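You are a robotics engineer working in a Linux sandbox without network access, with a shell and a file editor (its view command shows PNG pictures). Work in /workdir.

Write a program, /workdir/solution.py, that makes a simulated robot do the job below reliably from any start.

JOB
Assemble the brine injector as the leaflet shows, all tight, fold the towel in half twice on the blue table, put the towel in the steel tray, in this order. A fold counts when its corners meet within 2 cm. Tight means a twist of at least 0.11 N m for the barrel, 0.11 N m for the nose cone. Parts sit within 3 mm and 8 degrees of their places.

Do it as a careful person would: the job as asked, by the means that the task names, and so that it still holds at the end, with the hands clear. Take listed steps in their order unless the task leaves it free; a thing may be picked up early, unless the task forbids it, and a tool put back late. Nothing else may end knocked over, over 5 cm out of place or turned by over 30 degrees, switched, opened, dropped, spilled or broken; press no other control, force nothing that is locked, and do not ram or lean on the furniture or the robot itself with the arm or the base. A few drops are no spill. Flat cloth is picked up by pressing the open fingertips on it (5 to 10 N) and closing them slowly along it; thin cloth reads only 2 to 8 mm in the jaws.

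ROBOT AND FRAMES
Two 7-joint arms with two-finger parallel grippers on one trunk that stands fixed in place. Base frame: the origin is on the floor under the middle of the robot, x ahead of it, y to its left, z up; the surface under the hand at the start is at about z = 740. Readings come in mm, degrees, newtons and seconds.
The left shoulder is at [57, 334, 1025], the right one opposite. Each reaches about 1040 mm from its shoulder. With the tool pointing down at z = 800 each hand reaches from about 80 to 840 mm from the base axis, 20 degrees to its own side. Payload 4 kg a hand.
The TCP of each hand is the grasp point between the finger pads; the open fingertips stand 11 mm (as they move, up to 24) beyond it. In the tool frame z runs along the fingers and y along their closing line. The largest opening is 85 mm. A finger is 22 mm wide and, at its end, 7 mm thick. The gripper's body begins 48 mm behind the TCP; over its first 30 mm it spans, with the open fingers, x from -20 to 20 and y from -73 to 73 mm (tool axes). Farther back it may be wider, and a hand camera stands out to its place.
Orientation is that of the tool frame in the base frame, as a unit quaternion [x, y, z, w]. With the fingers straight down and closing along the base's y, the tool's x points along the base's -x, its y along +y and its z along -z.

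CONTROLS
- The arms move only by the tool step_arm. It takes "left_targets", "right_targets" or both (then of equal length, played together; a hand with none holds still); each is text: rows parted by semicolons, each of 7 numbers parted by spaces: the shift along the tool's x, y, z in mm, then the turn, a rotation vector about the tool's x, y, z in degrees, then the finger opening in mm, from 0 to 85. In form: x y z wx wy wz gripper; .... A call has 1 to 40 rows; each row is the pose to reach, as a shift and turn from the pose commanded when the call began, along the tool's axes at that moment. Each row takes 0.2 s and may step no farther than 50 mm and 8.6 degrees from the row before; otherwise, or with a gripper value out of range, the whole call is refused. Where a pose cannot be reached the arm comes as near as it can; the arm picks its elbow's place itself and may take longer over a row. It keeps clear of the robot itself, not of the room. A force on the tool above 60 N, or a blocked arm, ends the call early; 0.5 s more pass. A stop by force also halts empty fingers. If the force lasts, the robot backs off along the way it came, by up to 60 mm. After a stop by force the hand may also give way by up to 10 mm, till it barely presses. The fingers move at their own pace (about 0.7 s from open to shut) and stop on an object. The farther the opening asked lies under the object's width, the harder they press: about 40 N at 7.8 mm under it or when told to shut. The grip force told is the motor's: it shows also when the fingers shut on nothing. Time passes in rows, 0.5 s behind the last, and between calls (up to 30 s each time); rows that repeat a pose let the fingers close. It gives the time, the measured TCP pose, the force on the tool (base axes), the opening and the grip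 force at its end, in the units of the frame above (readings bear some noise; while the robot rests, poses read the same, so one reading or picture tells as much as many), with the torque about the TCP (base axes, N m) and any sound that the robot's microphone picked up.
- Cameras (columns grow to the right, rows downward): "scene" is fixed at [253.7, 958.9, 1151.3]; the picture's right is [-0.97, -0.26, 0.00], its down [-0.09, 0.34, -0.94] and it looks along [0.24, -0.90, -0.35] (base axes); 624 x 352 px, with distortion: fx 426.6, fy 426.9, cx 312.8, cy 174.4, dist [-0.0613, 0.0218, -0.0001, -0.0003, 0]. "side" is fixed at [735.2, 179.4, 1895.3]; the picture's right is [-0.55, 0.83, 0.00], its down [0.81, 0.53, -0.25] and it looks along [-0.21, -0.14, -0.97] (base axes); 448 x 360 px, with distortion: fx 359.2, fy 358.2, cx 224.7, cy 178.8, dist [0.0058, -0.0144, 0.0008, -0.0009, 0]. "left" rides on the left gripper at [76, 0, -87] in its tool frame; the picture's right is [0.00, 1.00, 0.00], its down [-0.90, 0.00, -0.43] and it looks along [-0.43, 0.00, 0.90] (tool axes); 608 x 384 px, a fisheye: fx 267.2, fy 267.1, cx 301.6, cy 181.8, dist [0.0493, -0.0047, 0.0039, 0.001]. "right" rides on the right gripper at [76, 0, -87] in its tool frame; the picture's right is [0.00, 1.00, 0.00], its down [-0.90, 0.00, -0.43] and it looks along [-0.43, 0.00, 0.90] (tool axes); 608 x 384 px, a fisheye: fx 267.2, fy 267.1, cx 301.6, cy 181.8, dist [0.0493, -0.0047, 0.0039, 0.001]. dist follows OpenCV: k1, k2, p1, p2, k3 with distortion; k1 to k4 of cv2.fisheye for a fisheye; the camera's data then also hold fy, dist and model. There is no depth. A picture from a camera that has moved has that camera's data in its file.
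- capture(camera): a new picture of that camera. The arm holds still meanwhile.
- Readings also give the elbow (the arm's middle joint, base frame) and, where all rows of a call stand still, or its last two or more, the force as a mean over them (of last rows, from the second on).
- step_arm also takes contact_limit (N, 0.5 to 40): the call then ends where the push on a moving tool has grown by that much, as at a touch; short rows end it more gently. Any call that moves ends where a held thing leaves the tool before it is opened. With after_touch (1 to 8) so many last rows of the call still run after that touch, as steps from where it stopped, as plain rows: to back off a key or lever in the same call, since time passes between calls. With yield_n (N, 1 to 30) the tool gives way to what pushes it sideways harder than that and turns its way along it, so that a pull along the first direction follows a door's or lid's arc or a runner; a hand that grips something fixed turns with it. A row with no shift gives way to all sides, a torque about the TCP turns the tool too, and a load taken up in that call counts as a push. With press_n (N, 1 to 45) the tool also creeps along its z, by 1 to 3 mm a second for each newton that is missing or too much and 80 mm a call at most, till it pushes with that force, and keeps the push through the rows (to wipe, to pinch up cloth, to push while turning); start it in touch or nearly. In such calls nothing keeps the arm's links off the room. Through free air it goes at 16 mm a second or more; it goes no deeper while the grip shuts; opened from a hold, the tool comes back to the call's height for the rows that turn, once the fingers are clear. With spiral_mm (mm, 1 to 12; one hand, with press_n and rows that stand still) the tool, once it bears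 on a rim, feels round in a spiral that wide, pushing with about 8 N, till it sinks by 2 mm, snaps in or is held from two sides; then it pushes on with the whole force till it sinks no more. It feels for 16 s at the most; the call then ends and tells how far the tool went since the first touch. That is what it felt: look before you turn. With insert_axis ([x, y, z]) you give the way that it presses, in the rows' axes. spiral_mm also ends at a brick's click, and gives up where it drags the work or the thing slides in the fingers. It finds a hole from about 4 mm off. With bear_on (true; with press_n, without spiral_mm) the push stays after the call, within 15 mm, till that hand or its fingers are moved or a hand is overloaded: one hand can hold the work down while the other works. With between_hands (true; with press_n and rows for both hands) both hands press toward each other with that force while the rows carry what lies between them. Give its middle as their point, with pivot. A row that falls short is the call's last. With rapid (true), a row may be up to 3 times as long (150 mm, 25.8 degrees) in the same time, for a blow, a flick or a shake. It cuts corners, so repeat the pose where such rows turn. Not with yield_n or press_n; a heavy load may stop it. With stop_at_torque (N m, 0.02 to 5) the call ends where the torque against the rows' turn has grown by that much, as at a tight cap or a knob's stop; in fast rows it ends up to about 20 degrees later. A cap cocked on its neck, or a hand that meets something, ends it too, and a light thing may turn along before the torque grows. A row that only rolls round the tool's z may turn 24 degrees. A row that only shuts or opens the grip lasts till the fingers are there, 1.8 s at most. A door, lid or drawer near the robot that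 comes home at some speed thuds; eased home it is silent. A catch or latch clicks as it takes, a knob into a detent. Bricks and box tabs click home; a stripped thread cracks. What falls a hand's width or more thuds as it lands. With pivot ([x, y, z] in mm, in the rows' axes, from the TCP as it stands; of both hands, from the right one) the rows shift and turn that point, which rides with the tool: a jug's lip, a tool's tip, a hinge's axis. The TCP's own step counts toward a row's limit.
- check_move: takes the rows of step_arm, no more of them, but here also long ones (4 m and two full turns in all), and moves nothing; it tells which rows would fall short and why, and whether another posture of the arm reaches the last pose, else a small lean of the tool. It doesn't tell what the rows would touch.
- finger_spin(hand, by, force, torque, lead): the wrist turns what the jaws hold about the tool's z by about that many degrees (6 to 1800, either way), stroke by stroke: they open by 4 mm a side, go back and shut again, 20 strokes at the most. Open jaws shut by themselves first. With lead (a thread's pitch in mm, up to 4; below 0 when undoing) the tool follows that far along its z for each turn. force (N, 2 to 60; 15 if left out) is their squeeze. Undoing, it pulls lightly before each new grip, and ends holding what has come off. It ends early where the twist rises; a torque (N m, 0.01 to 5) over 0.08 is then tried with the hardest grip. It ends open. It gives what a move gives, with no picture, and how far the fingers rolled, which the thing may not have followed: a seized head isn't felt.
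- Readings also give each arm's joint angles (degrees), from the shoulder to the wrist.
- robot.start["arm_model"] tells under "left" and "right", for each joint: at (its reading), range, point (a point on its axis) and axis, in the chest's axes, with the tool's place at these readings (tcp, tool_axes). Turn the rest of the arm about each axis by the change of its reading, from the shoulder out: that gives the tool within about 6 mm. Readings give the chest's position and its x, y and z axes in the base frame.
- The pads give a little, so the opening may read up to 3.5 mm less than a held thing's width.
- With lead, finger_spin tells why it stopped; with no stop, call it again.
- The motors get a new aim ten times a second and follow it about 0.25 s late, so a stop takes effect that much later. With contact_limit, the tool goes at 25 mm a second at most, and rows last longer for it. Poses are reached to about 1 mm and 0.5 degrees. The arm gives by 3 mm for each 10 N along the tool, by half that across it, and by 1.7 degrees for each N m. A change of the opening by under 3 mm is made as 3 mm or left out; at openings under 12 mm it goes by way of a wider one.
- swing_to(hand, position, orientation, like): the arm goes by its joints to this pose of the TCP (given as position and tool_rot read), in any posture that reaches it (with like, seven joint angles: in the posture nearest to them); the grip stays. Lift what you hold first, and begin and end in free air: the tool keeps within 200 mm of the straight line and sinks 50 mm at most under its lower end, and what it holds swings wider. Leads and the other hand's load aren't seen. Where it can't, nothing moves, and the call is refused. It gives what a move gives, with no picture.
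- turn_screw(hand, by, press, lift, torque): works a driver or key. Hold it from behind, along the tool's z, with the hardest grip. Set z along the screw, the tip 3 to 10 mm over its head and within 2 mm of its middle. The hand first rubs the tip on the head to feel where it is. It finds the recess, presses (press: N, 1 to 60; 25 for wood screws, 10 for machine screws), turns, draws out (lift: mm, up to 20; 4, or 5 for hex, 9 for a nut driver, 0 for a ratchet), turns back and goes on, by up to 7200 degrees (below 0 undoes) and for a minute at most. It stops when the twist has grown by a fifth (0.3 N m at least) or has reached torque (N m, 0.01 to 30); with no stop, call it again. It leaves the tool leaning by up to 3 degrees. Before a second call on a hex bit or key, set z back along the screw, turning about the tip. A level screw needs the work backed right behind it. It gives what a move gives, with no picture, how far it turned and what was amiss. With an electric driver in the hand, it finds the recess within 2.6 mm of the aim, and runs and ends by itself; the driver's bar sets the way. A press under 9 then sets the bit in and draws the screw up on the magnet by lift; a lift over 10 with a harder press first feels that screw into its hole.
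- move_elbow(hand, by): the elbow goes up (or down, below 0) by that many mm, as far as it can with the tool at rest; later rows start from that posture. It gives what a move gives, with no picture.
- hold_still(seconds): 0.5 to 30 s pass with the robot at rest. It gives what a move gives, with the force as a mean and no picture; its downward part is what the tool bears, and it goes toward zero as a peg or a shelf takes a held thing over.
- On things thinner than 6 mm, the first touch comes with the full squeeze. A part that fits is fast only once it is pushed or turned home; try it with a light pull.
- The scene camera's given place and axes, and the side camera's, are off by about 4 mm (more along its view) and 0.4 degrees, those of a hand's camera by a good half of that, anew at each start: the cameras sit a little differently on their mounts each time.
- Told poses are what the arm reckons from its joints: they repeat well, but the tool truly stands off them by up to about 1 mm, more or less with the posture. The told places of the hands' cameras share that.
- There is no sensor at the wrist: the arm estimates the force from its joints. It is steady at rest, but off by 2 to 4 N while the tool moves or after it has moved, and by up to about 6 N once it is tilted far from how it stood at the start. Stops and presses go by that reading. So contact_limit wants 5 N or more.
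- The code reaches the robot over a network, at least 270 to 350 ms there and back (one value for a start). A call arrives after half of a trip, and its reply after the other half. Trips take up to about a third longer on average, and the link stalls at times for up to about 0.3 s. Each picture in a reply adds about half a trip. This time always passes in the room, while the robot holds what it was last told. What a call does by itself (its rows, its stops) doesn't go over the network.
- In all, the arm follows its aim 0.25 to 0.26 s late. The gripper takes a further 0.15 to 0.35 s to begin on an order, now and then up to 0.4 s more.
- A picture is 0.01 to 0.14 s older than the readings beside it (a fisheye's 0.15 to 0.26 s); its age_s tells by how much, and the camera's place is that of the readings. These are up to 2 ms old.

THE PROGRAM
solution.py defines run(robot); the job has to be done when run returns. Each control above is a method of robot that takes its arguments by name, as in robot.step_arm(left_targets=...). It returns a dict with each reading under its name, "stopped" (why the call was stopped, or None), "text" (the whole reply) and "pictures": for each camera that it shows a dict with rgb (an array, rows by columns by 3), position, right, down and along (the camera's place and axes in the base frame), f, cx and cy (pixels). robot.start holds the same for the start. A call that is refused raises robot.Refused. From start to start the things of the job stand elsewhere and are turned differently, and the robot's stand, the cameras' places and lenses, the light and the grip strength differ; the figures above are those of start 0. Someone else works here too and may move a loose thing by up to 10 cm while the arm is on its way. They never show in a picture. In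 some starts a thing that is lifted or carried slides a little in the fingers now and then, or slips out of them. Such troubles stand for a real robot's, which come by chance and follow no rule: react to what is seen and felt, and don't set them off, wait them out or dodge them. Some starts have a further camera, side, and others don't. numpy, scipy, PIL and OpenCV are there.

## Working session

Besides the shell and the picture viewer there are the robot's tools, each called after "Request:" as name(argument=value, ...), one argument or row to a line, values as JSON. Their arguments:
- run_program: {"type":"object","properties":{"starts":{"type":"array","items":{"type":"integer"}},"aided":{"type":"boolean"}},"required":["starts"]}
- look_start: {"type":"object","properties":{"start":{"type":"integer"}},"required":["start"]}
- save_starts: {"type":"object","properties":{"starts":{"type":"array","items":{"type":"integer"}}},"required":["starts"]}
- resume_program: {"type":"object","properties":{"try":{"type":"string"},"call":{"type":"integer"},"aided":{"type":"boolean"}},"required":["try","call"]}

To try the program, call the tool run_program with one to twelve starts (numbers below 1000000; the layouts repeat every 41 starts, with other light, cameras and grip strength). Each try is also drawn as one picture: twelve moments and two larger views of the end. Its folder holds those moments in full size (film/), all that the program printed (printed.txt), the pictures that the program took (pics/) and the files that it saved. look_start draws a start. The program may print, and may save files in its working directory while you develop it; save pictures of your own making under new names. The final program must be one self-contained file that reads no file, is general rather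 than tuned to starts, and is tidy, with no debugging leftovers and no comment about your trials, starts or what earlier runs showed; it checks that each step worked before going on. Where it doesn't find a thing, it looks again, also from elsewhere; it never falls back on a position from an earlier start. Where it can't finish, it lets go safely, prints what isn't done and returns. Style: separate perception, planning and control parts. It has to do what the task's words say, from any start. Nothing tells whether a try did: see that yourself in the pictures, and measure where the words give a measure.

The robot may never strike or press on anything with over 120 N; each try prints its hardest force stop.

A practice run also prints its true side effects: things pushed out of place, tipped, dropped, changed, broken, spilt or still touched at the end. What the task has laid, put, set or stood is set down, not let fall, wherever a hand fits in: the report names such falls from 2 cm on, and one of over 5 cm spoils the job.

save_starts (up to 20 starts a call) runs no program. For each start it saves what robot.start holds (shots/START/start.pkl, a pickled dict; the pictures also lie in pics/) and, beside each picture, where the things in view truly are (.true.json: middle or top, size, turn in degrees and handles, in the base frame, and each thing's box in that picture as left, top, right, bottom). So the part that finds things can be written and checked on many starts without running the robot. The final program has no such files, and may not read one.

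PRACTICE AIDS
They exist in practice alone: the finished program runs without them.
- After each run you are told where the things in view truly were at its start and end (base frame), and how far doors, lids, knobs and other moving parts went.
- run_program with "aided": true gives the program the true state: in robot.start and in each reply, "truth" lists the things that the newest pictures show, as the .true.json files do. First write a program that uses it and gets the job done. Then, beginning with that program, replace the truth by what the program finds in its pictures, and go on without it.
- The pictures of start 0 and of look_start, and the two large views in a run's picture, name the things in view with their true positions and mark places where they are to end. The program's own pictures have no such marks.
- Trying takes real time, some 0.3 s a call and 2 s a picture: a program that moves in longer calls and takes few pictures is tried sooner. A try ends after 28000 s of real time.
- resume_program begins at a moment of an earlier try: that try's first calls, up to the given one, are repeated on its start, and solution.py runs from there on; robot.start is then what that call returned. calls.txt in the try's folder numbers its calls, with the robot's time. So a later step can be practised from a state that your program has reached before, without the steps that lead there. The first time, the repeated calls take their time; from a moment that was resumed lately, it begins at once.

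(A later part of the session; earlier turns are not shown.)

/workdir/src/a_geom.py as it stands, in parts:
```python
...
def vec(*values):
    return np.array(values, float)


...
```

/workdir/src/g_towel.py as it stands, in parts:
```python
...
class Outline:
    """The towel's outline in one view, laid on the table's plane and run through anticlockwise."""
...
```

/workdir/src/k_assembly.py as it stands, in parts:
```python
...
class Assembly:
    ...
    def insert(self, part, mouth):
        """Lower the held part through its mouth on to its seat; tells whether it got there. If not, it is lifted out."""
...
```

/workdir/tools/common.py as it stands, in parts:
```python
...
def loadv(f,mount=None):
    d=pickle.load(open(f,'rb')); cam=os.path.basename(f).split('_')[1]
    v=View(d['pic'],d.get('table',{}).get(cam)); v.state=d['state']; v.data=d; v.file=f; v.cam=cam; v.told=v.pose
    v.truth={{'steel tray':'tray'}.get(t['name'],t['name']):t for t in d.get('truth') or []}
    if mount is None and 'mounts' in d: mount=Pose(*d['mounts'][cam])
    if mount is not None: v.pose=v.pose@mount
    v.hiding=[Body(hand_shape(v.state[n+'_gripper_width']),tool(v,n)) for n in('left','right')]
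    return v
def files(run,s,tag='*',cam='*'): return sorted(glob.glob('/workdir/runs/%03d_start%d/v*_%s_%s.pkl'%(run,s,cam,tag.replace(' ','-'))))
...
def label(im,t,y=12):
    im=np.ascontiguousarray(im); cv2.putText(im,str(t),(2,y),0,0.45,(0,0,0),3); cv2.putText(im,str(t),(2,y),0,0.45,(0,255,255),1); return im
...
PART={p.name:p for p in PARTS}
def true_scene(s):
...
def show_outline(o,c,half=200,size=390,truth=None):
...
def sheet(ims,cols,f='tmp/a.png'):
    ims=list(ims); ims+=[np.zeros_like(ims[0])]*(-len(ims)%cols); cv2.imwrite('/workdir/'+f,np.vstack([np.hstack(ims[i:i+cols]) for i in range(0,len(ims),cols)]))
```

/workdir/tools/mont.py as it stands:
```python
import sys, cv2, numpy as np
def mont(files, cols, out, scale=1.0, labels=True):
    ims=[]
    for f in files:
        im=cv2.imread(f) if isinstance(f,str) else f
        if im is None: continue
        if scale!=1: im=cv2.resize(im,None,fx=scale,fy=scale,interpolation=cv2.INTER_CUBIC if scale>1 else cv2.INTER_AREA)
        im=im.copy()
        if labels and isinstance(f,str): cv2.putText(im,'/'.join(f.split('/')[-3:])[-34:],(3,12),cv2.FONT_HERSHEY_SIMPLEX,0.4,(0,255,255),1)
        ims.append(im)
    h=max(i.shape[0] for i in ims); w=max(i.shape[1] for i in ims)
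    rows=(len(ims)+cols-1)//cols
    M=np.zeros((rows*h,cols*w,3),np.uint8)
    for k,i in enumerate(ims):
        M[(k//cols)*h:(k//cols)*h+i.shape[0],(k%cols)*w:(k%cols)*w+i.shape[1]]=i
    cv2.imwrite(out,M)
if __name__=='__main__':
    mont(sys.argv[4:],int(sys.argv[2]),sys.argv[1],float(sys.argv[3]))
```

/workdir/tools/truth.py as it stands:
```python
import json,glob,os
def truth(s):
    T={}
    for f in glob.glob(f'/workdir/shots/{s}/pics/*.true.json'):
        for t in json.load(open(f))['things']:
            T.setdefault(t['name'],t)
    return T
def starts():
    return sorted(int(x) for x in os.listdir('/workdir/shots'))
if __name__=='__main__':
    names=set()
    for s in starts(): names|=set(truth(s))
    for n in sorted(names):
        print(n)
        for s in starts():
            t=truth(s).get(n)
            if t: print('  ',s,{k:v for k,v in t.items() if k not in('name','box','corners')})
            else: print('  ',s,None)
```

```bash
cd /workdir && cat src/l_towel.py src/m_job.py exp/e8.py exp/e9.py exp/dbg.py exp/which.py tools/common.py tools/ls.sh tools/lv.sh tools/build.sh
```

```text
# ---------------------------------------------------------------------------
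# Control: the towel
# ---------------------------------------------------------------------------

class TowelWork:
    """Spreads, folds and stows the towel, all by one means: pinch it up, let it hang, and draw it out flat."""

    PINCHES = {0: (40, 7), 1: (40, 9), 2: (40, 9)}  # opening and press, by the number of folds made

    def __init__(self, rig, scout):
        self.rig, self.scout, self.floor = rig, scout, Floor(rig.things)
        self.spot = rig.things["towel"].pose.p
        self.folds, self.spine, self.wary, self.long = 0, X, True, 0

    def run(self):
        setbacks = 0
        for attempt in range(16):
            try:
                if self.advance(max(attempt - 3 - self.folds, 0) + 3 * setbacks):
                    return
            except Trouble as trouble:
                print(f"At the towel: {trouble}")
                setbacks += 1
                self.rig.let_go()
        raise Failure("the towel could not be folded and stowed")

    def advance(self, variety):
        """Look at the towel and do what it needs next; tells whether nothing was left to do."""
        things = self.rig.things
        if self.folds == 2:
            self.scout.find_again("tray", find_tray)
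        outline = self.inspect()
        if self.folds and not outline.shows_folds(self.folds):
            self.folds = 0
        if self.folds == 2 and outline.lies_in(things["tray"]):
            return True
        if self.folds == 2:
            options = stowings(things["tray"], outline, self.spine)
        elif self.folds == 1:
            options = second_folds(self.floor, outline, self.spine)
        else:
            options = first_folds(self.floor, outline) + spreadings(self.floor, outline)
        for option in options:
            option.cost += variety * self.rig.chance.random()
        done = self.handle(options, outline)
        self.folds += bool(done and done.folding)
        return False

    def inspect(self):
        """The towel's outline, seen from above."""
        rig = self.rig
        for distance in (350 if self.folds else 440, 440, 490, 540):
            angles = lattice(range(0, 360, 15), (-10, 0, 10, -25))
            poses = [viewpoint(self.spot, distance, down(bearing(self.spine) + 90 + yaw, pitch), 15) for yaw, pitch in angles]
            costs = np.abs(angles[:, 1] + 10) / 10 + np.abs(wrap(angles[:, 0], 90)) / 10 + np.abs(wrap(angles[:, 0], 180)) / 90 * self.long
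            rig.lead(rig.right, rig.choices(rig.right, poses, costs), 85, rig.aside(rig.left, self.spot))
            outline = Outline(rig.look(rig.right), rig.things, self.spot)
            rig.things["towel"] = outline.body(45) if outline.area else self.scout.hunt_towel()
            shift, self.spot = norm(rig.things["towel"].pose.p - self.spot), rig.things["towel"].pose.p
            if outline.area and (shift < 90 or outline.free.mean() > 0.95):
                return outline
        raise Trouble("the towel is not to be seen in full")

    def handle(self, options, outline):
        """Carry out the best of these options; returns it if the cloth was held to the end."""
        rig, (opening, press) = self.rig, self.PINCHES[self.folds]
        option, courses = plan_handling(rig.planner, options, opening)
        if courses is None:
            raise Trouble("the hands can't get at the towel")
        stages, arms = option.stages, [course.arm for course in courses]
        if len(courses) == 1:
            stops, idle = list(zip(courses[0].way, courses[0].joints)), rig.other(arms[0])
            nearest = max((pose.p for pose in courses[0].way), key=lambda point: idle.kinematics.outward * point[1])
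            rig.lead(arms[0], stops[:1], opening, rig.aside(idle, nearest), stops[::3])
        elif not rig.travel_both({c.arm: (c.poses[0], c.joints[0]) for c in courses}, dict.fromkeys(arms, opening)):
            raise Trouble("the arms are in each other's way")
        if self.wary and (outline.likeness_near(stages[0][-1].point, rig.look(arms[-1])) or 1) < 0.45:
            self.wary = False
            return None
        self.wary = True
        rig.follow({c.arm: [c.poses[1].shifted(9 * Z)] for c in courses}, step=15, rest=0)
        widths = [opening] * 8 + [*np.linspace(opening, 0, 8)[1:], 0]
        rig.play({c.arm: [(c.poses[1].shifted(9 * Z), width) for width in widths] for c in courses}, press_n=press)
        held = self.draw(courses, slice(2, 3), 12) and self.draw(courses, slice(3, 5), 25) and self.draw(courses, slice(5, -1), 18)
        if held:
            self.spot = vec(*np.mean([nip.point for nip in (*stages[-2], *stages[-1])], axis=0)[:2], TABLE_Z)
            self.spine, self.long = stages[-1][0].outward, 3 * (len(arms) == 1)
        else:
            rig.follow({arm: [arm.pose.shifted((TABLE_Z + 45 - arm.pose.p[2]) * Z)] for arm in arms}, step=20, contact_limit=8)
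        rig.play({arm: [(arm.pose, width) for width in (16, 32)] for arm in arms})
        rig.follow({arm: [arm.pose @ Pose(-55 * Z)] for arm in arms}, step=12)
        return option if held else None

    def draw(self, courses, stages, step):
        """Run through some stages; tells whether each hand still has the cloth."""
        stopped = self.rig.follow({course.arm: course.poses[stages] for course in courses}, step=step)
        return not stopped and min(course.arm.width for course in courses) > 0.9


# ---------------------------------------------------------------------------
# The job
# ---------------------------------------------------------------------------

def run(robot):
    rig = Rig(robot)
    scout = Scout(rig)
    undone = ["assemble the injector", "fold the towel twice and put it in the tray"]
    try:
        scout.survey()
        Assembly(rig, scout).run()
        undone.pop(0)
        TowelWork(rig, scout).run()
        print("The injector is assembled, and the folded towel lies in the tray.")
    except Exception as failure:
        print(f"Not done: {'; '.join(undone)} ({failure}).")
    rig.let_go()
def tb(n):
    t = TRUTH[n]; return 'truth %s t%d y%d z%s' % (t['centre'], t['tilt'], t['yaw'], t['foot_top_z'])
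def tw():
    t = TRUTH['towel']; c = np.array(t['own_corners'])
    return 'own %s open %s top %s' % ((c - [0, 0, 740]).astype(int).tolist(), t['lies_open'], t['top_z'] - 740), 'gaps', sorted(int(norm(a - b)) for a, b in itertools.combinations(c, 2)), {k: v for k, v in t.items() if k not in ('name', 'centre', 'corners', 'own_corners', 'lies_open', 'top_z', 'box')} or ''
def safe(f, *a):
    try: return f(*a)
    except Exception as e: return '-'
def wrap_method(owner, name, before=None, after=None):
    old = owner[name] if isinstance(owner, dict) else getattr(owner, name)
    def new(*a, **k):
        try: before and before(*a, **k)
        except Exception: log('SPYERR', traceback.format_exc())
        t0 = time.process_time()
        r = old(*a, **k); CPU[0] = time.process_time() - t0
        try: after and after(r, *a, **k)
        except Exception: log('SPYERR', traceback.format_exc())
        return r
    if isinstance(owner, dict): owner[name] = new
    else: setattr(owner, name, new)
CPU = [0]
def tag(t): TAG[0] = t
def spy_all(rig):
    G = globals(); now = lambda: 't=%.0f' % rig.reply['t']
    real_print = print
    G['print'] = lambda *a, **k: real_print(*a, **k) if k else (real_print(*a), log('PRINT', *a))
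    wrap_method(Scout, 'survey', lambda s: tag('survey'), lambda r, s: [log('SURVEY', now(), n, b.middle, b.axis, safe(tb, n)) for n, b in s.things.items() if n in PART or n == 'stand'])
    wrap_method(G, 'search', None, lambda r, p, *a: log('SEARCH', p.name, r[0] and r[0].middle, '%.2f' % r[1], 'cpu %.1f' % CPU[0], safe(tb, p.name)))
    wrap_method(G, 'find_furniture', None, lambda r, v: log('FURN', [(n, b.pose.p[:2].round().tolist(), round(float(s), 2)) for n, (b, s) in r.items()]))
    wrap_method(G, 'find_tray', None, lambda r, v: log('TRAY', r[0].pose.p, '%.0f %.2f' % (bearing(r[0].pose.R[:, 0]), r[1]), TRUTH.get('tray', {}).get('top')))
    wrap_method(Scout, 'hunt', lambda s, p, spot: (tag(p.name + ' hunt'), log('HUNT', p.name, spot, safe(tb, p.name))))
    wrap_method(Assembly, 'persist', lambda s, p, aim: (tag(p.name + ' look'), log('=====', p.name, aim, now())))
    wrap_method(G, 'plan_step', None, lambda r, *a: log('STEP', 'cpu %.1f' % CPU[0], r and ' '.join(map(str, (r.arm.name, r.part.name, r.kind, r.pick.hold.slant, 'hold', r.pick.hold.tool.p, 'costs', np.array([r.pick.hold.cost, r.pick.cost, r.place.cost]), 'open', r.pick.opening, r.place.opening, 'pick z', r.pick.tool.R[:, 2], 'place z', r.place.tool.R[:, 2])))))
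    scores = []
    wrap_method(G, 'recognise', None, lambda r, *a: scores.append(r[1]))
    wrap_method(G, 'match', None, lambda r, e, b, reaches: len(reaches) == 1 and log('SEEN', e[0].part.name, b.middle, b.axis, 'scores %.2f %.2f' % (scores[-1], r), safe(tb, e[0].part.name)))
    wrap_method(Assembly, 'take', lambda s, step: tag(step.part.name + ' take'), lambda r, s, step: log('TAKEN', 'width %.1f' % step.arm.width))
    wrap_method(Assembly, 'line_up', lambda s, p, place: tag(p.name + ' align'), lambda r, s, p, place: log('MOUTH', r and r.p))
    wrap_method(StandViews, 'held', None, lambda r, s, p, pose, tool: log('HELD', p.name, r[0].middle, r[0].axis, 'sup %.2f' % r[1], 'change', (tool.inverse() @ r[0].middle) - (tool.inverse() @ (pose @ p.shape.middle)), rotvec(tool.R.T @ r[0].pose.R @ pose.R.T @ tool.R), 'off', s.mouth(p) - r[0].pose.p, 'known', [round(k.support, 2) for k in s.known], 'cpu %.1f' % CPU[0], safe(tb, p.name)))
    wrap_method(Assembly, 'bring', None, lambda r, s, *a: log('   bottom', (s.hand.pose @ s.hand.load.pose).p - TABLE_Z * Z, 'TOUCH' * bool(r)))
    wrap_method(Assembly, 'insert', lambda s, p, m: tag(p.name + ' insert'), lambda r, s, p, m: log('INSERT', r, (s.hand.pose @ s.hand.load.pose).p - TABLE_Z * Z))
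    wrap_method(Assembly, 'press_home', None, lambda r, s, p, c: log('PRESSED', 'clicks', rig.clicks - c, (s.hand.pose @ s.hand.load.pose).p - TABLE_Z * Z))
    wrap_method(Assembly, 'spin', None, lambda r, s, *a: log('SPIN', r, {k: v for k, v in rig.reply.items() if not k.startswith(('left', 'right', 'chest', 'truth', 'text', 'pic'))}))
    wrap_method(Assembly, 'check', lambda s, p, seat: tag(p.name + ' done'))
    wrap_method(StandViews, 'seated', None, lambda r, s, p, pose: log('SEATED', p.name, r[0].pose.p - TABLE_Z * Z, 'rise %.1f' % (r[0].pose.p[2] - pose.p[2]), 'sup %.2f' % r[1], safe(tb, p.name)))
    def looked(o, s):
        r = o.rectangle(); own = np.array(TRUTH['towel']['own_corners']) if 'towel' in TRUTH else np.zeros((1, 3))
        log('LOOK', now(), 'folds', s.folds, 'area %.2f' % (o.area / 9e4), 'rect %.0f %.0f %.2f' % r[1:], 'corners', [(round(c.score, 2), int(np.linalg.norm(own - c.point, axis=1).min())) for c in o.corners], 'hems', [int(h.length) for h in o.hems() if h.length > 80], 'mids', len(o.hem_middles()), *safe(tw))
    wrap_method(TowelWork, 'inspect', lambda s: tag('inspect%d' % s.folds), looked)
    def planned(r, *a):
        option, courses = r; tag('pre')
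        if courses: log('PLAN', '%.1fs' % CPU[0], 'optcost %.1f' % option.cost, 'span %.0f' % norm(option.stages[2][0].point - option.stages[2][-1].point), 'drop %.0f' % (option.stages[4][0].point[2] - 755), 'way %.0f' % bearing(option.stages[-1][0].outward), [(c.arm.name, round(float(c.cost), 1), c.poses[1].p.round().tolist(), round(angle_between(c.poses[1].R[:, 2], -Z))) for c in courses])
    wrap_method(G, 'plan_handling', None, planned)
    def drawn(r, s, courses, stages, step):
        log('DRAW', stages.start, r, [c.arm.width for c in courses])
        if HANG and stages.start == 3 and (s.folds or courses[0].poses[5].p[2] < 950):
            tag('hang%d' % s.folds); rig.robot.capture(camera='scene'); log('HANG', *safe(tw))
    wrap_method(TowelWork, 'draw', None, drawn)
    wrap_method(Outline, 'likeness_near', None, lambda r, *a: log('LIKE', r))
HANG = False
def begin(robot):
    robot = Spy(robot); rig = robot.rig = Rig(robot); spy_all(rig)
    return rig, Scout(rig)
def guarded(rig, *jobs):
    for job in jobs:
        try: job()
        except Exception: log('FAIL', traceback.format_exc()); print('FAIL', traceback.format_exc().splitlines()[-1]); rig.let_go()
    log('END t=%.0f cpu %.0f' % (rig.reply['t'], time.process_time()))
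def towel_only(rig, scout):
    far = scout.overview()
    rig.things['injector'] = Body(Shape(Lathe((22, 70), (22, 240)), Box((-8, -40, 70), (8, 40, 85)), Lathe((8, 12), (8, 52), at=(-52, 0))), rig.things['stand'].pose)
    rig.things['towel'] = find_towel(far[2:], rig.things) or scout.hunt_towel()
    TowelWork(rig, scout).run()
def assembly_only(rig, scout):
    scout.survey(); Assembly(rig, scout).run()
def run(robot):
    rig, scout = begin(robot)
    guarded(rig, lambda: assembly_only(rig, scout), lambda: TowelWork(rig, scout).run())
class TimeUp(BaseException): pass
def cap_time(rig, limit):
    old = Rig.call
    def call(self, control, **k):
        if self.reply['t'] > limit: raise TimeUp()
        return old(self, control, **k)
    Rig.call = call
def run(robot):
    global HANG, LAST_LEAN
    rig, scout = begin(robot); s = which_start(); log('START', s)
    towel = {2: 'A', 5: 'B', 7: 'C', 12: 'A', 16: 'B', 19: 'C'}.get(s)
    try:
        if towel:
            HANG = True; cap_time(rig, 330)
            pinch, LAST_LEAN = {'A': ((40, 9), 25), 'B': ((40, 7), 0), 'C': ((50, 10), 25)}[towel]
            TowelWork.PINCHES.update({1: pinch, 2: pinch})
            guarded(rig, lambda: towel_only(rig, scout))
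        else:
            cap_time(rig, 800)
            if s in (1, 3):
                old, seen = Assembly.line_up, set()
                def line_up(self, part, place):
                    m = old(self, part, place)
                    if m and part not in seen:
                        seen.add(part); log('OFFSET'); return m.shifted(2.0 * heading(40 + 100 * len(seen)))
                    return m
                Assembly.line_up = line_up
            guarded(rig, lambda: assembly_only(rig, scout))
    except TimeUp:
        log('TIMEUP'); print('time up')


# ---- practice only ----
import pickle, time, traceback
np.set_printoptions(precision=1, suppress=True, linewidth=170)
LOG = open('log.txt', 'w')
TRUTH = {}
COUNT = [0]
TAG = ['']
PART = {p.name: p for p in PARTS}
def log(*a): print(*a, file=LOG, flush=True)
def take_truth(r):
    for t in r.get('truth') or []:
        TRUTH[{'steel tray': 'tray'}.get(t['name'], t['name'])] = t
class Spy:
    def __init__(self, robot):
        self.robot, self.start, self.Refused = robot, robot.start, robot.Refused
        self.last = robot.start; self.n = 0; self.rig = None
        take_truth(robot.start)
        pickle.dump(robot.start, open('start.pkl', 'wb'))
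    def __getattr__(self, name):
        def call(**kw):
            t0 = self.last.get('t', 0)
            try:
                r = getattr(self.robot, name)(**kw)
            except self.robot.Refused as e:
                log('REFUSED', name, {k: v for k, v in kw.items() if 'targets' not in k}, e); raise
            self.n += 1
            take_truth(r)
            if name == 'capture' and kw['camera'] == 'scene': pass
            elif name == 'capture':
                COUNT[0] += 1
                state = {k: v for k, v in self.last.items() if k not in ('pictures', 'text', 'truth', 'arm_model')}
                extra = {}
                if self.rig:
                    extra = dict(things={k: (b.pose.p, b.pose.R) for k, b in self.rig.things.items()},
                                 mounts={a.name: (a.mount.p, a.mount.R) for a in self.rig.arms},
                                 loads={a.name: a.load and (a.load.pose.p, a.load.pose.R) for a in self.rig.arms},
                                 table=dict(self.rig.table_colours))
                f = 'v%03d_%s_%s.pkl' % (COUNT[0], kw['camera'], TAG[0].replace(' ', '-'))
                pickle.dump({'pic': r['pictures'][kw['camera']], 'state': state, 'truth': r.get('truth'), **extra}, open(f, 'wb'))
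                log('  #%d %s' % (self.n, f))
            elif name == 'check_move':
                if 'every row is in reach' not in r['text']: log('  #%d check' % self.n, r['text'][:300])
            elif 'left_position' in r:
                dq = max(np.abs(np.array(r[h + '_joint angles']) - self.last[h + '_joint angles']).max() for h in ('left', 'right'))
                self.last = r
                hands = [h for h in ('left', 'right') if kw.get('hand') == h or h + '_targets' in kw] or ['left']
                text = [l for l in r['text'].split('\n') if l and not l.startswith(('t:', 'left_', 'right_', 'chest', 'truth')) and 'joints allow a turn' not in l]
                opts = {k: v for k, v in kw.items() if 'targets' not in k and k not in ('hand', 'position', 'orientation', 'like')}
                log('  #%d %s t=%.1f' % (self.n, name, r['t']), *['%s %s F%s w%.1f' % (h[0], np.array(r[h + '_position']), np.array(r[h + '_ft_force']), r[h + '_gripper_width']) for h in hands],
                    opts or '', 'rows %d' % (1 + [v for k, v in kw.items() if 'targets' in k][0].count(';')) if name == 'step_arm' else '', 'q%d' % dq, ' '.join(text)[:400], ('dq %.0f' % np.abs(np.array(r[kw['hand'] + '_joint angles']) - kw['like']).max()) if 'like' in kw else '')
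            return r
        return call
def true_body(name):
    t = TRUTH[name]; shape = PART[name].shape
    yaw = t['yaw'] + (90 if name in ('plunger', 'winged cap') else 0)
    R = turn(Z, yaw) @ turn(Y, t['tilt'])
    p = resting(PART[name], t['centre'], R, max(740, t['foot_top_z'][0])); q = Pose(np.array(t['centre']) - R @ shape.middle, R)
    return PART[name].at(p if abs(p.p[2] - q.p[2]) < 1.1 else q)
TOWELS = {0: [558, -160], 1: [441, -77], 2: [525, -96], 3: [508, -124], 4: [514, -7], 5: [469, -171], 6: [629, -112], 7: [587, 17], 8: [558, -32], 9: [654, -173], 10: [586, -155], 11: [508, -136], 12: [354, -110], 13: [429, -192], 14: [529, -79], 15: [514, -150], 16: [489, -43], 17: [616, -53], 18: [565, -27], 19: [556, 18], 20: [570, -230], 21: [587, 26], 22: [564, -115], 23: [586, -26], 24: [429, -35], 25: [523, -40], 26: [619, -87], 27: [555, -135], 28: [601, -41], 29: [627, -79], 30: [490, -103], 31: [479, -34], 32: [568, -129], 33: [473, -88], 34: [471, -139], 35: [548, -78], 36: [526, -14], 37: [518, 9], 38: [522, -133], 39: [470, -129], 40: [559, -154]}
def which_start(): return min(TOWELS, key=lambda k: norm(np.array(TOWELS[k]) - TRUTH["towel"]["centre"][:2])) if "towel" in TRUTH else -1
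import sys,glob,pickle,json,os,time
sys.path.insert(0,'/workdir/src'); sys.path.insert(0,'/workdir/tools')
for _f in sorted(glob.glob('/workdir/src/*.py')): exec(compile(open(_f).read(),_f,'exec'))
from mont import mont
from truth import truth,starts
np.set_printoptions(precision=2,suppress=True,linewidth=170)
I=Pose(np.zeros(3))
def tool(v,n): return Pose(v.state[n+'_position'],Rotation.from_quat(v.state[n+'_tool_rot']).as_matrix())
def loadv(f,mount=None):
    d=pickle.load(open(f,'rb')); cam=os.path.basename(f).split('_')[1]
    v=View(d['pic'],d.get('table',{}).get(cam)); v.state=d['state']; v.data=d; v.file=f; v.cam=cam; v.told=v.pose
    v.truth={{'steel tray':'tray'}.get(t['name'],t['name']):t for t in d.get('truth') or []}
    if mount is None and 'mounts' in d: mount=Pose(*d['mounts'][cam])
    if mount is not None: v.pose=v.pose@mount
    v.hiding=[Body(hand_shape(v.state[n+'_gripper_width']),tool(v,n)) for n in('left','right')]
    return v
def files(run,s,tag='*',cam='*'): return sorted(glob.glob('/workdir/runs/%03d_start%d/v*_%s_%s.pkl'%(run,s,cam,tag.replace(' ','-'))))
def runstarts(run): return sorted(int(d.split('start')[1]) for d in glob.glob('/workdir/runs/%03d_start*'%run))
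def start_views(s,run=None):
    st=pickle.load(open(f'/workdir/shots/{s}/start.pkl' if run is None else '/workdir/runs/%03d_start%d/start.pkl'%(run,s),'rb'))
    class Rb: start=st
    rig=Rig(Rb)
    return rig,[rig.view(a,st['pictures'][a.name]) for a in rig.arms]
def rectify(v,origin,ax,ay,w,h,s):
    gx,gy=np.meshgrid(np.arange(int(w*s))/s,np.arange(int(h*s))/s)
    P=origin+gx[...,None]*ax+gy[...,None]*ay
    uv=v.project(P).astype(np.float32)
    return cv2.remap(v.rgb,uv[...,0],uv[...,1],cv2.INTER_LANCZOS4)
def save(f,rgb): cv2.imwrite(f,np.ascontiguousarray(rgb[:,:,::-1]))
def grid(im,s,x0,y0,step=20):
    im=np.ascontiguousarray(im)
    for x in range(int(np.ceil(x0/step))*step,int(x0+im.shape[1]/s),step):
        cv2.line(im,(int((x-x0)*s),0),(int((x-x0)*s),im.shape[0]),(0,255,0),1); cv2.putText(im,str(x),(int((x-x0)*s)+2,10),0,0.4,(255,255,0))
    for y in range(int(np.ceil(y0/step))*step,int(y0+im.shape[0]/s),step):
        cv2.line(im,(0,int((y-y0)*s)),(im.shape[1],int((y-y0)*s)),(0,255,0),1); cv2.putText(im,str(y),(2,int((y-y0)*s)-2),0,0.4,(255,255,0))
    return im
def gam(im,g=0.6): return (255*(im/255.)**g).astype(np.uint8)
def label(im,t,y=12):
    im=np.ascontiguousarray(im); cv2.putText(im,str(t),(2,y),0,0.45,(0,0,0),3); cv2.putText(im,str(t),(2,y),0,0.45,(0,255,255),1); return im
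def crop(v,p,half,size,g=0.75):
    """BGR crop round a 3D point, half = mm"""
    c=v.project(p); h=half*v.focal[0]/norm(p-v.pose.p)
    gx,gy=np.meshgrid(*[np.linspace(-h,h,size)]*2)
    return np.ascontiguousarray(gam(cv2.remap(v.rgb,np.float32(gx+c[0]),np.float32(gy+c[1]),cv2.INTER_CUBIC),g)[:,:,::-1])
def draw(v,bodies,p,half,size,g=0.75):
    im=crop(v,p,half,size,g); c=v.project(p); h=half*v.focal[0]/norm(p-v.pose.p)
    for b in bodies:
        pts,_,_=outline(b.shape,b.pose,v.pose.p,(),half/25)
        for q in (v.project(pts)-c+h)*(size-1)/(2*h):
            x,y=q.round().astype(int)
            if 0<=x<size and 0<=y<size: im[y:y+2,x:x+2]=(0,255,0)
    return im
def overlay(s,scale=4,pad=14,size=None):
    pts=s.project(s.body.pose@s.local)
    if len(pts)==0: return np.zeros((50,50,3),np.uint8)
    lo=np.maximum(pts.min(0)-pad,0).astype(int); hi=(pts.max(0)+pad).astype(int)
    crop=gam(s.view.rgb,0.75)[lo[1]:hi[1],lo[0]:hi[0],::-1]
    if size: scale=size/max(crop.shape[:2])
    im=cv2.resize(crop,None,fx=scale,fy=scale,interpolation=cv2.INTER_CUBIC)
    for p,e,t in zip(pts,s.edges,s.trust):
        q=((p-lo+0.5)*scale-0.5).round().astype(int); cv2.circle(im,tuple(map(int,q)),1,(0,0,255),-1)
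        if t>0.3: q=((e-lo+0.5)*scale-0.5).round().astype(int); cv2.circle(im,tuple(map(int,q)),1,(0,255,0),-1)
    return im
def tune(build,d,free,reach=(4,3,2,1.5,1.5),verbose=True):
    """build(d) -> list of lists of sightings. Coordinate search on dims."""
    d=np.array(d,float)
    def cost(dd,r):
        num=den=0
        for S in build(dd):
            fit(S,(r,r))
            for s in S:
                e=s.linearise()[0]; num+=(s.trust*np.exp(-0.5*(e/(0.45*r))**2)).sum(); den+=len(e)
        return -num/den
    for r in reach:
        h=0.17*r
        for i in free:
            e=np.zeros(len(d)); e[i]=h
            a,b,c=cost(d-e,r),cost(d,r),cost(d+e,r)
            cur=a-2*b+c
            st=np.clip(0.5*(a-c)/cur,-1.5,1.5) if cur>1e-5 else (np.sign(a-c) if abs(a-c)>1e-3 else 0)
            d=d+st*e
        if verbose: print(r,d,round(cost(d,r),3),flush=True)
    return d
def true_body(t):
    shape=PART[t['name']].shape
    R=turn(Z,t['yaw']+(90 if t['name'] in('plunger','winged cap') else 0))@turn(Y,t['tilt'])
    p=resting(PART[t['name']],t['centre'],R,max(740,t['foot_top_z'][0])); q=Pose(np.array(t['centre'])-R@shape.middle,R)
    return PART[t['name']].at(p if abs(p.p[2]-q.p[2])<1.1 else q)
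PART={p.name:p for p in PARTS}
def true_scene(s):
    T=truth(s); t=np.array(T['blue table']['top']); th={'table':TABLE}
    th['table top']=Body(TABLE_TOP,Pose(t)); th['stand']=Body(STAND,Pose(t+[-50,245,0]))
    if 'drying board' in T: b=T['drying board']; th['board']=Body(BOARD,on_table(*b['centre'][:2],b['yaw']+90))
    if 'tray' in T: b=T['tray']; th['tray']=Body(TRAY,on_table(*b['top'][:2],b['yaw']))
    if 'leaflet' in T:
        l=T['leaflet']; R=turn(Z,wrap(l['yaw']+90,180)); th['leaflet']=Body(LEAFLET,Pose(vec(*l['centre'][:2],740)-R@vec(96,0,0),R@LEAFLET_LEAN))
    for n in PART:
        if n in T: th[n]=true_body(T[n])
    return th
def show_outline(o,c,half=200,size=390,truth=None):
    s=size/(2*half); im=np.ascontiguousarray(gam(rectify(o.view,vec(c[0]+half,c[1]+half,742),-Y,-X,2*half,2*half,s),0.8)[:size,:size,::-1])
    q=lambda p:(int((c[1]+half-p[1])*s),int((c[0]+half-p[0])*s))
    for i in range(0,len(o.points),2): cv2.circle(im,q(o.points[i]),1,(0,255,0) if o.hem[i] else (255,0,0) if o.free[i] else (0,0,0),-1)
    for k in o.bends:
        cv2.circle(im,q(k.point),5,(0,255,255) if k in o.corners else (128,128,128),1); cv2.putText(im,'%.2f'%k.score,(min(max(q(k.point)[0]-15,0),size-30),q(k.point)[1]+16),0,0.4,(0,255,255))
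    for h in o.hems() if len(o.points) else []:
        if h.length>80:
            P=o.points[h.indices]+7*o.normals[h.indices]; cv2.polylines(im,[np.int32([q(p) for p in P])],False,(255,0,255),1); cv2.putText(im,'%d'%h.length,q(P[len(P)//2]),0,0.45,(255,0,255),1)
    for k in truth or []: cv2.drawMarker(im,q(k),(0,0,0),0,8); cv2.putText(im,'%d'%(k[2]-740),(q(k)[0]+4,q(k)[1]-3),0,0.4,(0,0,0))
    return im
def sheet(ims,cols,f='tmp/a.png'):
    ims=list(ims); ims+=[np.zeros_like(ims[0])]*(-len(ims)%cols); cv2.imwrite('/workdir/'+f,np.vstack([np.hstack(ims[i:i+cols]) for i in range(0,len(ims),cols)]))
#!/bin/bash
# ls.sh run start [from] [to]: only the notable lines of a log
/workdir/tools/lv.sh "$@" | grep -vE "^(SURVEY|SEARCH.*ZZ|MOUTH|TRAY| bottom[^T]*$| #[0-9]+ v[0-9]|FURN)" | awk '!/^ #/ || /stopped|heard|press_n|finger_spin|check/' | sed -E "s/; the commanded pose is now the measured one//; s/, 'insert_axis': \[[^]]*\]//; s/ cpu [0-9.]+//; s/ \(1 is at the shoulder\)//; s/; another posture of the arm reaches the last pose//; s/stopped in row ([0-9]+) \([a-z]+ hand\)/@\1/; s/ known \[[^]]*\]//; s/ pick z.*//; s/ z\[[0-9., ]*\]//; s/\.0([],])/\1/g" | cut -c1-${W:-200}
#!/bin/bash
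# lv.sh run start [from-regex] [to-regex]: compact log
f=$(printf 'runs/%03d_start%d/log.txt' $1 $2)
sed -n "/${3:-.}/,/${4:-ZZZZ}/p" /workdir/$f | sed -E "s/(left|right) joints allow a turn about the tool's z of: \[[^]]*\]//g; s/: the force on the tool changed by as much as was asked; the commanded pose now lies on the row's line, as far along as the tool got/ TOUCH/; s/step_arm //; s/\{'contact_limit': ([0-9.]+)\}/cl\1/; s/ +/ /g"
#!/bin/sh
cd /workdir
if [ -n "$1" ]; then cat src/*.py exp/dbg.py "$@" > solution.py; else cat src/*.py > solution.py; fi
python -m py_compile solution.py && wc -l solution.py
```

```bash
cd /workdir && for s in 2 5 7 12 16 19; do echo == $s; grep -E "^(LOOK|PLAN|FAIL|PRINT)" runs/010_start$s/log.txt | sed -E "s/own \[\[.*\]\] open/open/; s/gaps.*//; s/\[\('(l|r)[a-z]*'.*//" | cut -c1-150 | paste -sd' ' | sed 's/LOOK/\nL/g; s/folds /f/g; s/corners /c/g; s/optcost/oc/g'; done; cat > tmp/tv.py <<'E'
import sys; sys.path.insert(0,'tools')
from common import *
run=int(sys.argv[1]); ims=[]
for s in map(int,sys.argv[2:]):
    th=true_scene(s); row=[]
    for f in files(run,s,'inspect*')[:8]:
        v=loadv(f)
        if 'towel' not in v.truth: continue
        t=v.truth['towel']; c=vec(*t['centre'][:2],740)
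        o=Outline(v,{k:b for k,b in th.items() if k not in PART},c)
        row.append(label(show_outline(o,c,240,330,t['own_corners']),'%d %s'%(s,os.path.basename(f)[:4])))
    ims+=row+[np.zeros_like(row[0])]*(-len(row)%4)
sheet(ims,4)
E
rm -f tmp/a.png; python tmp/tv.py 10 2 5
```

```text
== 2

L t=27 f0 area 0.33 rect 215 174 0.62 c[(0.88, 4), (0.75, 4)] hems [90, 88] mids 0 open 0.27 top 58.0  PLAN 0.3s oc 37.6 span 0 drop 385 way 90  
L t=62 f0 area 0.73 rect 357 192 0.36 c[(0.83, 2)] hems [88, 142, 154, 207] mids 1 open 0.63 top 43.0  PLAN 1.6s oc 27.0 span 152 drop 281 way 90  
L t=113 f0 area 0.78 rect 269 268 0.92 c[(0.84, 2)] hems [267, 331] mids 2 open 0.69 top 30.0  PLAN 3.4s oc 26.7 span 221 drop 264 way -120  
L t=162 f0 area 0.79 rect 276 276 0.54 c[(0.93, 1)] hems [258, 331] mids 2 open 0.74 top 27.0  PLAN 0.4s oc 20.6 span 252 drop 262 way 90  
L t=203 f0 area 0.89 rect 305 267 0.94 c[] hems [286, 190] mids 0 open 0.79 top 29.0  PLAN 1.3s oc 28.4 span 236 drop 262 way -120  PRINT At the towel: swing_to was refused: it found no way there; nothing moved 
L t=220 f0 area 0.89 rect 304 267 0.87 c[] hems [255, 183] mids 0 open 0.79 top 29.0  PLAN 2.8s oc 34.2 span 204 drop 266 way -120  
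L t=262 f0 area 0.72 rect 283 250 0.64 c[] hems [229] mids 0 open 0.66 top 28.0  PLAN 3.1s oc 45.9 span 0 drop 385 way 90  
L t=314 f0 area 0.39 rect 266 139 0.98 c[(0.83, 1)] hems [127, 258] mids 1 open 0.36 top 24.0  PLAN 1.7s oc 27.3 span 195 drop 268 way 90  PRINT time up
== 5

L t=27 f0 area 0.36 rect 200 179 0.88 c[(0.86, 4)] hems [117, 190] mids 1 open 0.3 top 65.0  PLAN 0.8s oc 24.9 span 133 drop 288 way 180  
L t=67 f0 area 0.82 rect 258 13 0.31 c[(0.94, 5), (0.89, 9)] hems [204, 204, 93, 123] mids 1 open 0.66 top 38.0  PLAN 0.2s oc 16.0 span 252 drop 262 way 0  
L t=104 f0 area 1.02 rect 323 286 0.87 c[(0.83, 1)] hems [100, 84, 226, 262, 339] mids 2 open 0.86 top 27.0  PLAN 0.8s oc 18.5 span 252 drop 262 way 180  
L t=138 f0 area 1.01 rect 333 293 0.82 c[(0.7, 32)] hems [277, 346, 222, 175] mids 2 open 0.86 top 31.0  PLAN 6.2s oc 28.0 span 177 drop 273 way 90  
L t=189 f0 area 0.96 rect 299 294 0.85 c[(0.88, 2), (0.71, 2)] hems [291, 279, 286] mids 3 open 0.8 top 29.0  PLAN 0.9s oc 20.1 span 225 drop 263 way 0  
L t=234 f0 area 0.97 rect 298 290 0.83 c[(0.9, 2)] hems [271, 166, 301] mids 2 open 0.82 top 30.0  PLAN 1.2s oc 19.8 span 246 drop 262 way 180  
L t=258 f0 area 0.99 rect 305 292 0.86 c[(0.77, 2)] hems [270, 289, 243] mids 1 open 0.84 top 29.0  PLAN 0.2s oc 19.1 span 238 drop 262 way 0  
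L t=296 f0 area 0.99 rect 317 289 0.83 c[(0.86, 2), (0.74, 2)] hems [286, 244, 307] mids 3 open 0.84 top 23.0  PLAN 0.3s oc 1.4 span 252 drop 130 way -90  
L t=334 f1 area 0.54 rect 297 169 0.97 c[(0.92, 114)] hems [286, 141] mids 1 open 0.46 top 26.0  PLAN 0.8s oc 22.8 span 237 drop 262 way 0  PRINT time up
== 7

L t=32 f0 area 0.37 rect 206 177 0.68 c[] hems [81, 109] mids 0 open 0.31 top 66.0  PLAN 0.2s oc 46.9 span 0 drop 385 way 90  
L t=68 f0 area 0.68 rect 281 12 0.23 c[] hems [229] mids 0 open 0.54 top 31.0  PLAN 3.4s oc 37.7 span 173 drop 274 way 150  
L t=166 f0 area 0.68 rect 311 6 0.19 c[] hems [192] mids 0 open 0.55 top 31.0  PLAN 2.9s oc 40.5 span 0 drop 385 way -90  
L t=207 f0 area 0.84 rect 368 13 0.33 c[] hems [96] mids 0 open 0.66 top 32.0  PLAN 0.1s oc 47.2 span 0 drop 385 way 90  
L t=246 f0 area 0.57 rect 319 205 0.59 c[] hems [93, 160] mids 0 open 0.45 top 34.0  PLAN 0.3s oc 44.8 span 0 drop 385 way 90  
L t=284 f0 area 0.50 rect 299 148 0.74 c[] hems [82] mids 0 open 0.38 top 40.0  PLAN 0.3s oc 44.8 span 0 drop 385 way -90  
L t=326 f0 area 0.50 rect 217 167 0.30 c[] hems [189, 157] mids 0 open 0.41 top 35.0  PLAN 1.7s oc 38.0 span 147 drop 282 way 120  PRINT time up
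== 12

L t=28 f0 area 0.31 rect 199 162 0.58 c[] hems [] mids 0 open 0.25 top 58.0  PLAN 0.1s oc 42.1 span 0 drop 385 way 90  
L t=71 f0 area 0.48 rect 328 137 0.55 c[(0.88, 2)] hems [250] mids 1 open 0.4 top 37.0  PLAN 2.0s oc 24.2 span 200 drop 267 way -150  PRINT At the towel: swing_to was refused: it found no way there; nothing moved 
L t=78 f0 area 0.47 rect 328 133 0.58 c[(0.88, 2)] hems [252] mids 1 open 0.4 top 37.0  PLAN 1.9s oc 25.4 span 201 drop 267 way -150  
L t=113 f0 area 0.91 rect 330 270 0.80 c[(0.93, 5)] hems [256, 255] mids 2 open 0.77 top 33.0  PLAN 0.5s oc 20.8 span 209 drop 265 way 0  
L t=154 f0 area 0.85 rect 299 267 0.89 c[(0.8, 3), (0.76, 2)] hems [247, 247, 282] mids 3 open 0.72 top 44.0  PLAN 0.4s oc 22.8 span 193 drop 269 way 0  
L t=198 f0 area 0.80 rect 293 254 0.76 c[(0.88, 3)] hems [222, 198] mids 1 open 0.67 top 31.0  PLAN 1.2s oc 27.7 span 151 drop 281 way 60  
L t=246 f0 area 0.83 rect 309 260 0.76 c[] hems [115, 264] mids 0 open 0.7 top 35.0  PLAN 2.5s oc 28.5 span 203 drop 267 way 120  
L t=305 f0 area 1.01 rect 351 271 0.89 c[(0.89, 8)] hems [532, 171] mids 1 open 0.85 top 24.0  PLAN 2.2s oc 24.6 span 252 drop 262 way -120  PRINT time up
== 16

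L t=32 f0 area 0.40 rect 227 183 0.77 c[(0.95, 5), (0.77, 4)] hems [93, 100, 195] mids 1 open 0.34 top 59.0  PLAN 0.9s oc 27.0 span 132 drop 288 way -90  
L t=65 f0 area 0.71 rect 287 241 0.72 c[(0.92, 5), (0.91, 2), (0.88, 5), (0.85, 34)] hems [93, 90, 124, 123, 87, 292] mids 1 open 0.61  PLAN 0.7s oc 16.1 span 252 drop 262 way 180  PRINT At the towel: swing_to was refused: it found no way there; nothing moved 
L t=71 f0 area 0.71 rect 287 241 0.73 c[(0.92, 2), (0.92, 5), (0.87, 5), (0.82, 34)] hems [129, 93, 123, 123, 85, 292] mids 1 open 0.61 PLAN 0.6s oc 17.7 span 252 drop 262 way 180  
L t=107 f0 area 1.03 rect 294 9 0.21 c[] hems [304, 177, 297] mids 0 open 0.86 top 28.0  PLAN 0.8s oc 23.6 span 241 drop 262 way 0  
L t=143 f0 area 1.05 rect 346 265 0.82 c[(0.89, 1), (0.82, 3)] hems [259, 139, 124, 102, 346] mids 2 open 0.87 top 29.0  PLAN 0.2s oc 16.9 span 252 drop 262 way 180  
L t=176 f0 area 0.98 rect 330 12 0.23 c[] hems [229, 138] mids 0 open 0.82 top 17.0  PLAN 0.4s oc 27.5 span 184 drop 271 way -90  
L t=216 f0 area 0.97 rect 323 267 0.74 c[(0.83, 3)] hems [147, 312] mids 1 open 0.8 top 25.0  PLAN 0.4s oc 18.7 span 252 drop 262 way 180  
L t=248 f0 area 1.03 rect 329 287 0.84 c[(0.89, 4)] hems [238, 343, 148] mids 1 open 0.88 top 24.0  PLAN 0.6s oc 21.9 span 252 drop 262 way 0  
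L t=290 f0 area 0.99 rect 348 256 0.86 c[(0.81, 8), (0.76, 3)] hems [286, 259, 348] mids 3 open 0.85 top 28.0  PLAN 0.5s oc 17.0 span 252 drop 262 way 180  
L t=332 f0 area 0.97 rect 327 285 0.66 c[(0.83, 1)] hems [258, 348, 150] mids 2 open 0.81 top 31.0  PLAN 0.4s oc 21.8 span 252 drop 262 way -90  PRINT time up
== 19

L t=32 f0 area 0.31 rect 185 167 0.51 c[(0.81, 4)] hems [96, 120] mids 0 open 0.26 top 59.0  PLAN 0.1s oc 38.1 span 0 drop 385 way 120  
L t=64 f0 area 0.62 rect 318 13 0.18 c[(0.94, 2)] hems [93, 196] mids 1 open 0.49 top 41.0  PLAN 3.7s oc 35.4 span 0 drop 385 way -90  
L t=106 f0 area 0.61 rect 343 11 0.22 c[] hems [238, 121, 118] mids 0 open 0.49 top 38.0  PLAN 1.1s oc 28.2 span 166 drop 276 way 180  
L t=135 f0 area 0.59 rect 355 169 0.51 c[] hems [108, 114] mids 0 open 0.49 top 29.0  PLAN 0.1s oc 46.8 span 0 drop 385 way 120  
L t=171 f0 area 0.59 rect 318 12 0.21 c[(0.9, 1)] hems [88, 136, 193] mids 0 open 0.47 top 41.0  PLAN 2.5s oc 37.1 span 0 drop 385 way -90  
L t=211 f0 area 0.70 rect 351 11 0.19 c[] hems [] mids 0 open 0.55 top 33.0  PLAN 0.4s oc 43.6 span 0 drop 385 way -90  
L t=249 f0 area 0.69 rect 349 4 0.22 c[] hems [126] mids 0 open 0.59 top 25.0  PLAN 0.5s oc 48.3 span 0 drop 385 way 120  
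L t=294 f0 area 0.51 rect 292 123 0.51 c[] hems [145] mids 0 open 0.43 top 37.0  PLAN 0.1s oc 47.5 span 0 drop 385 way 90  PRINT time up
```

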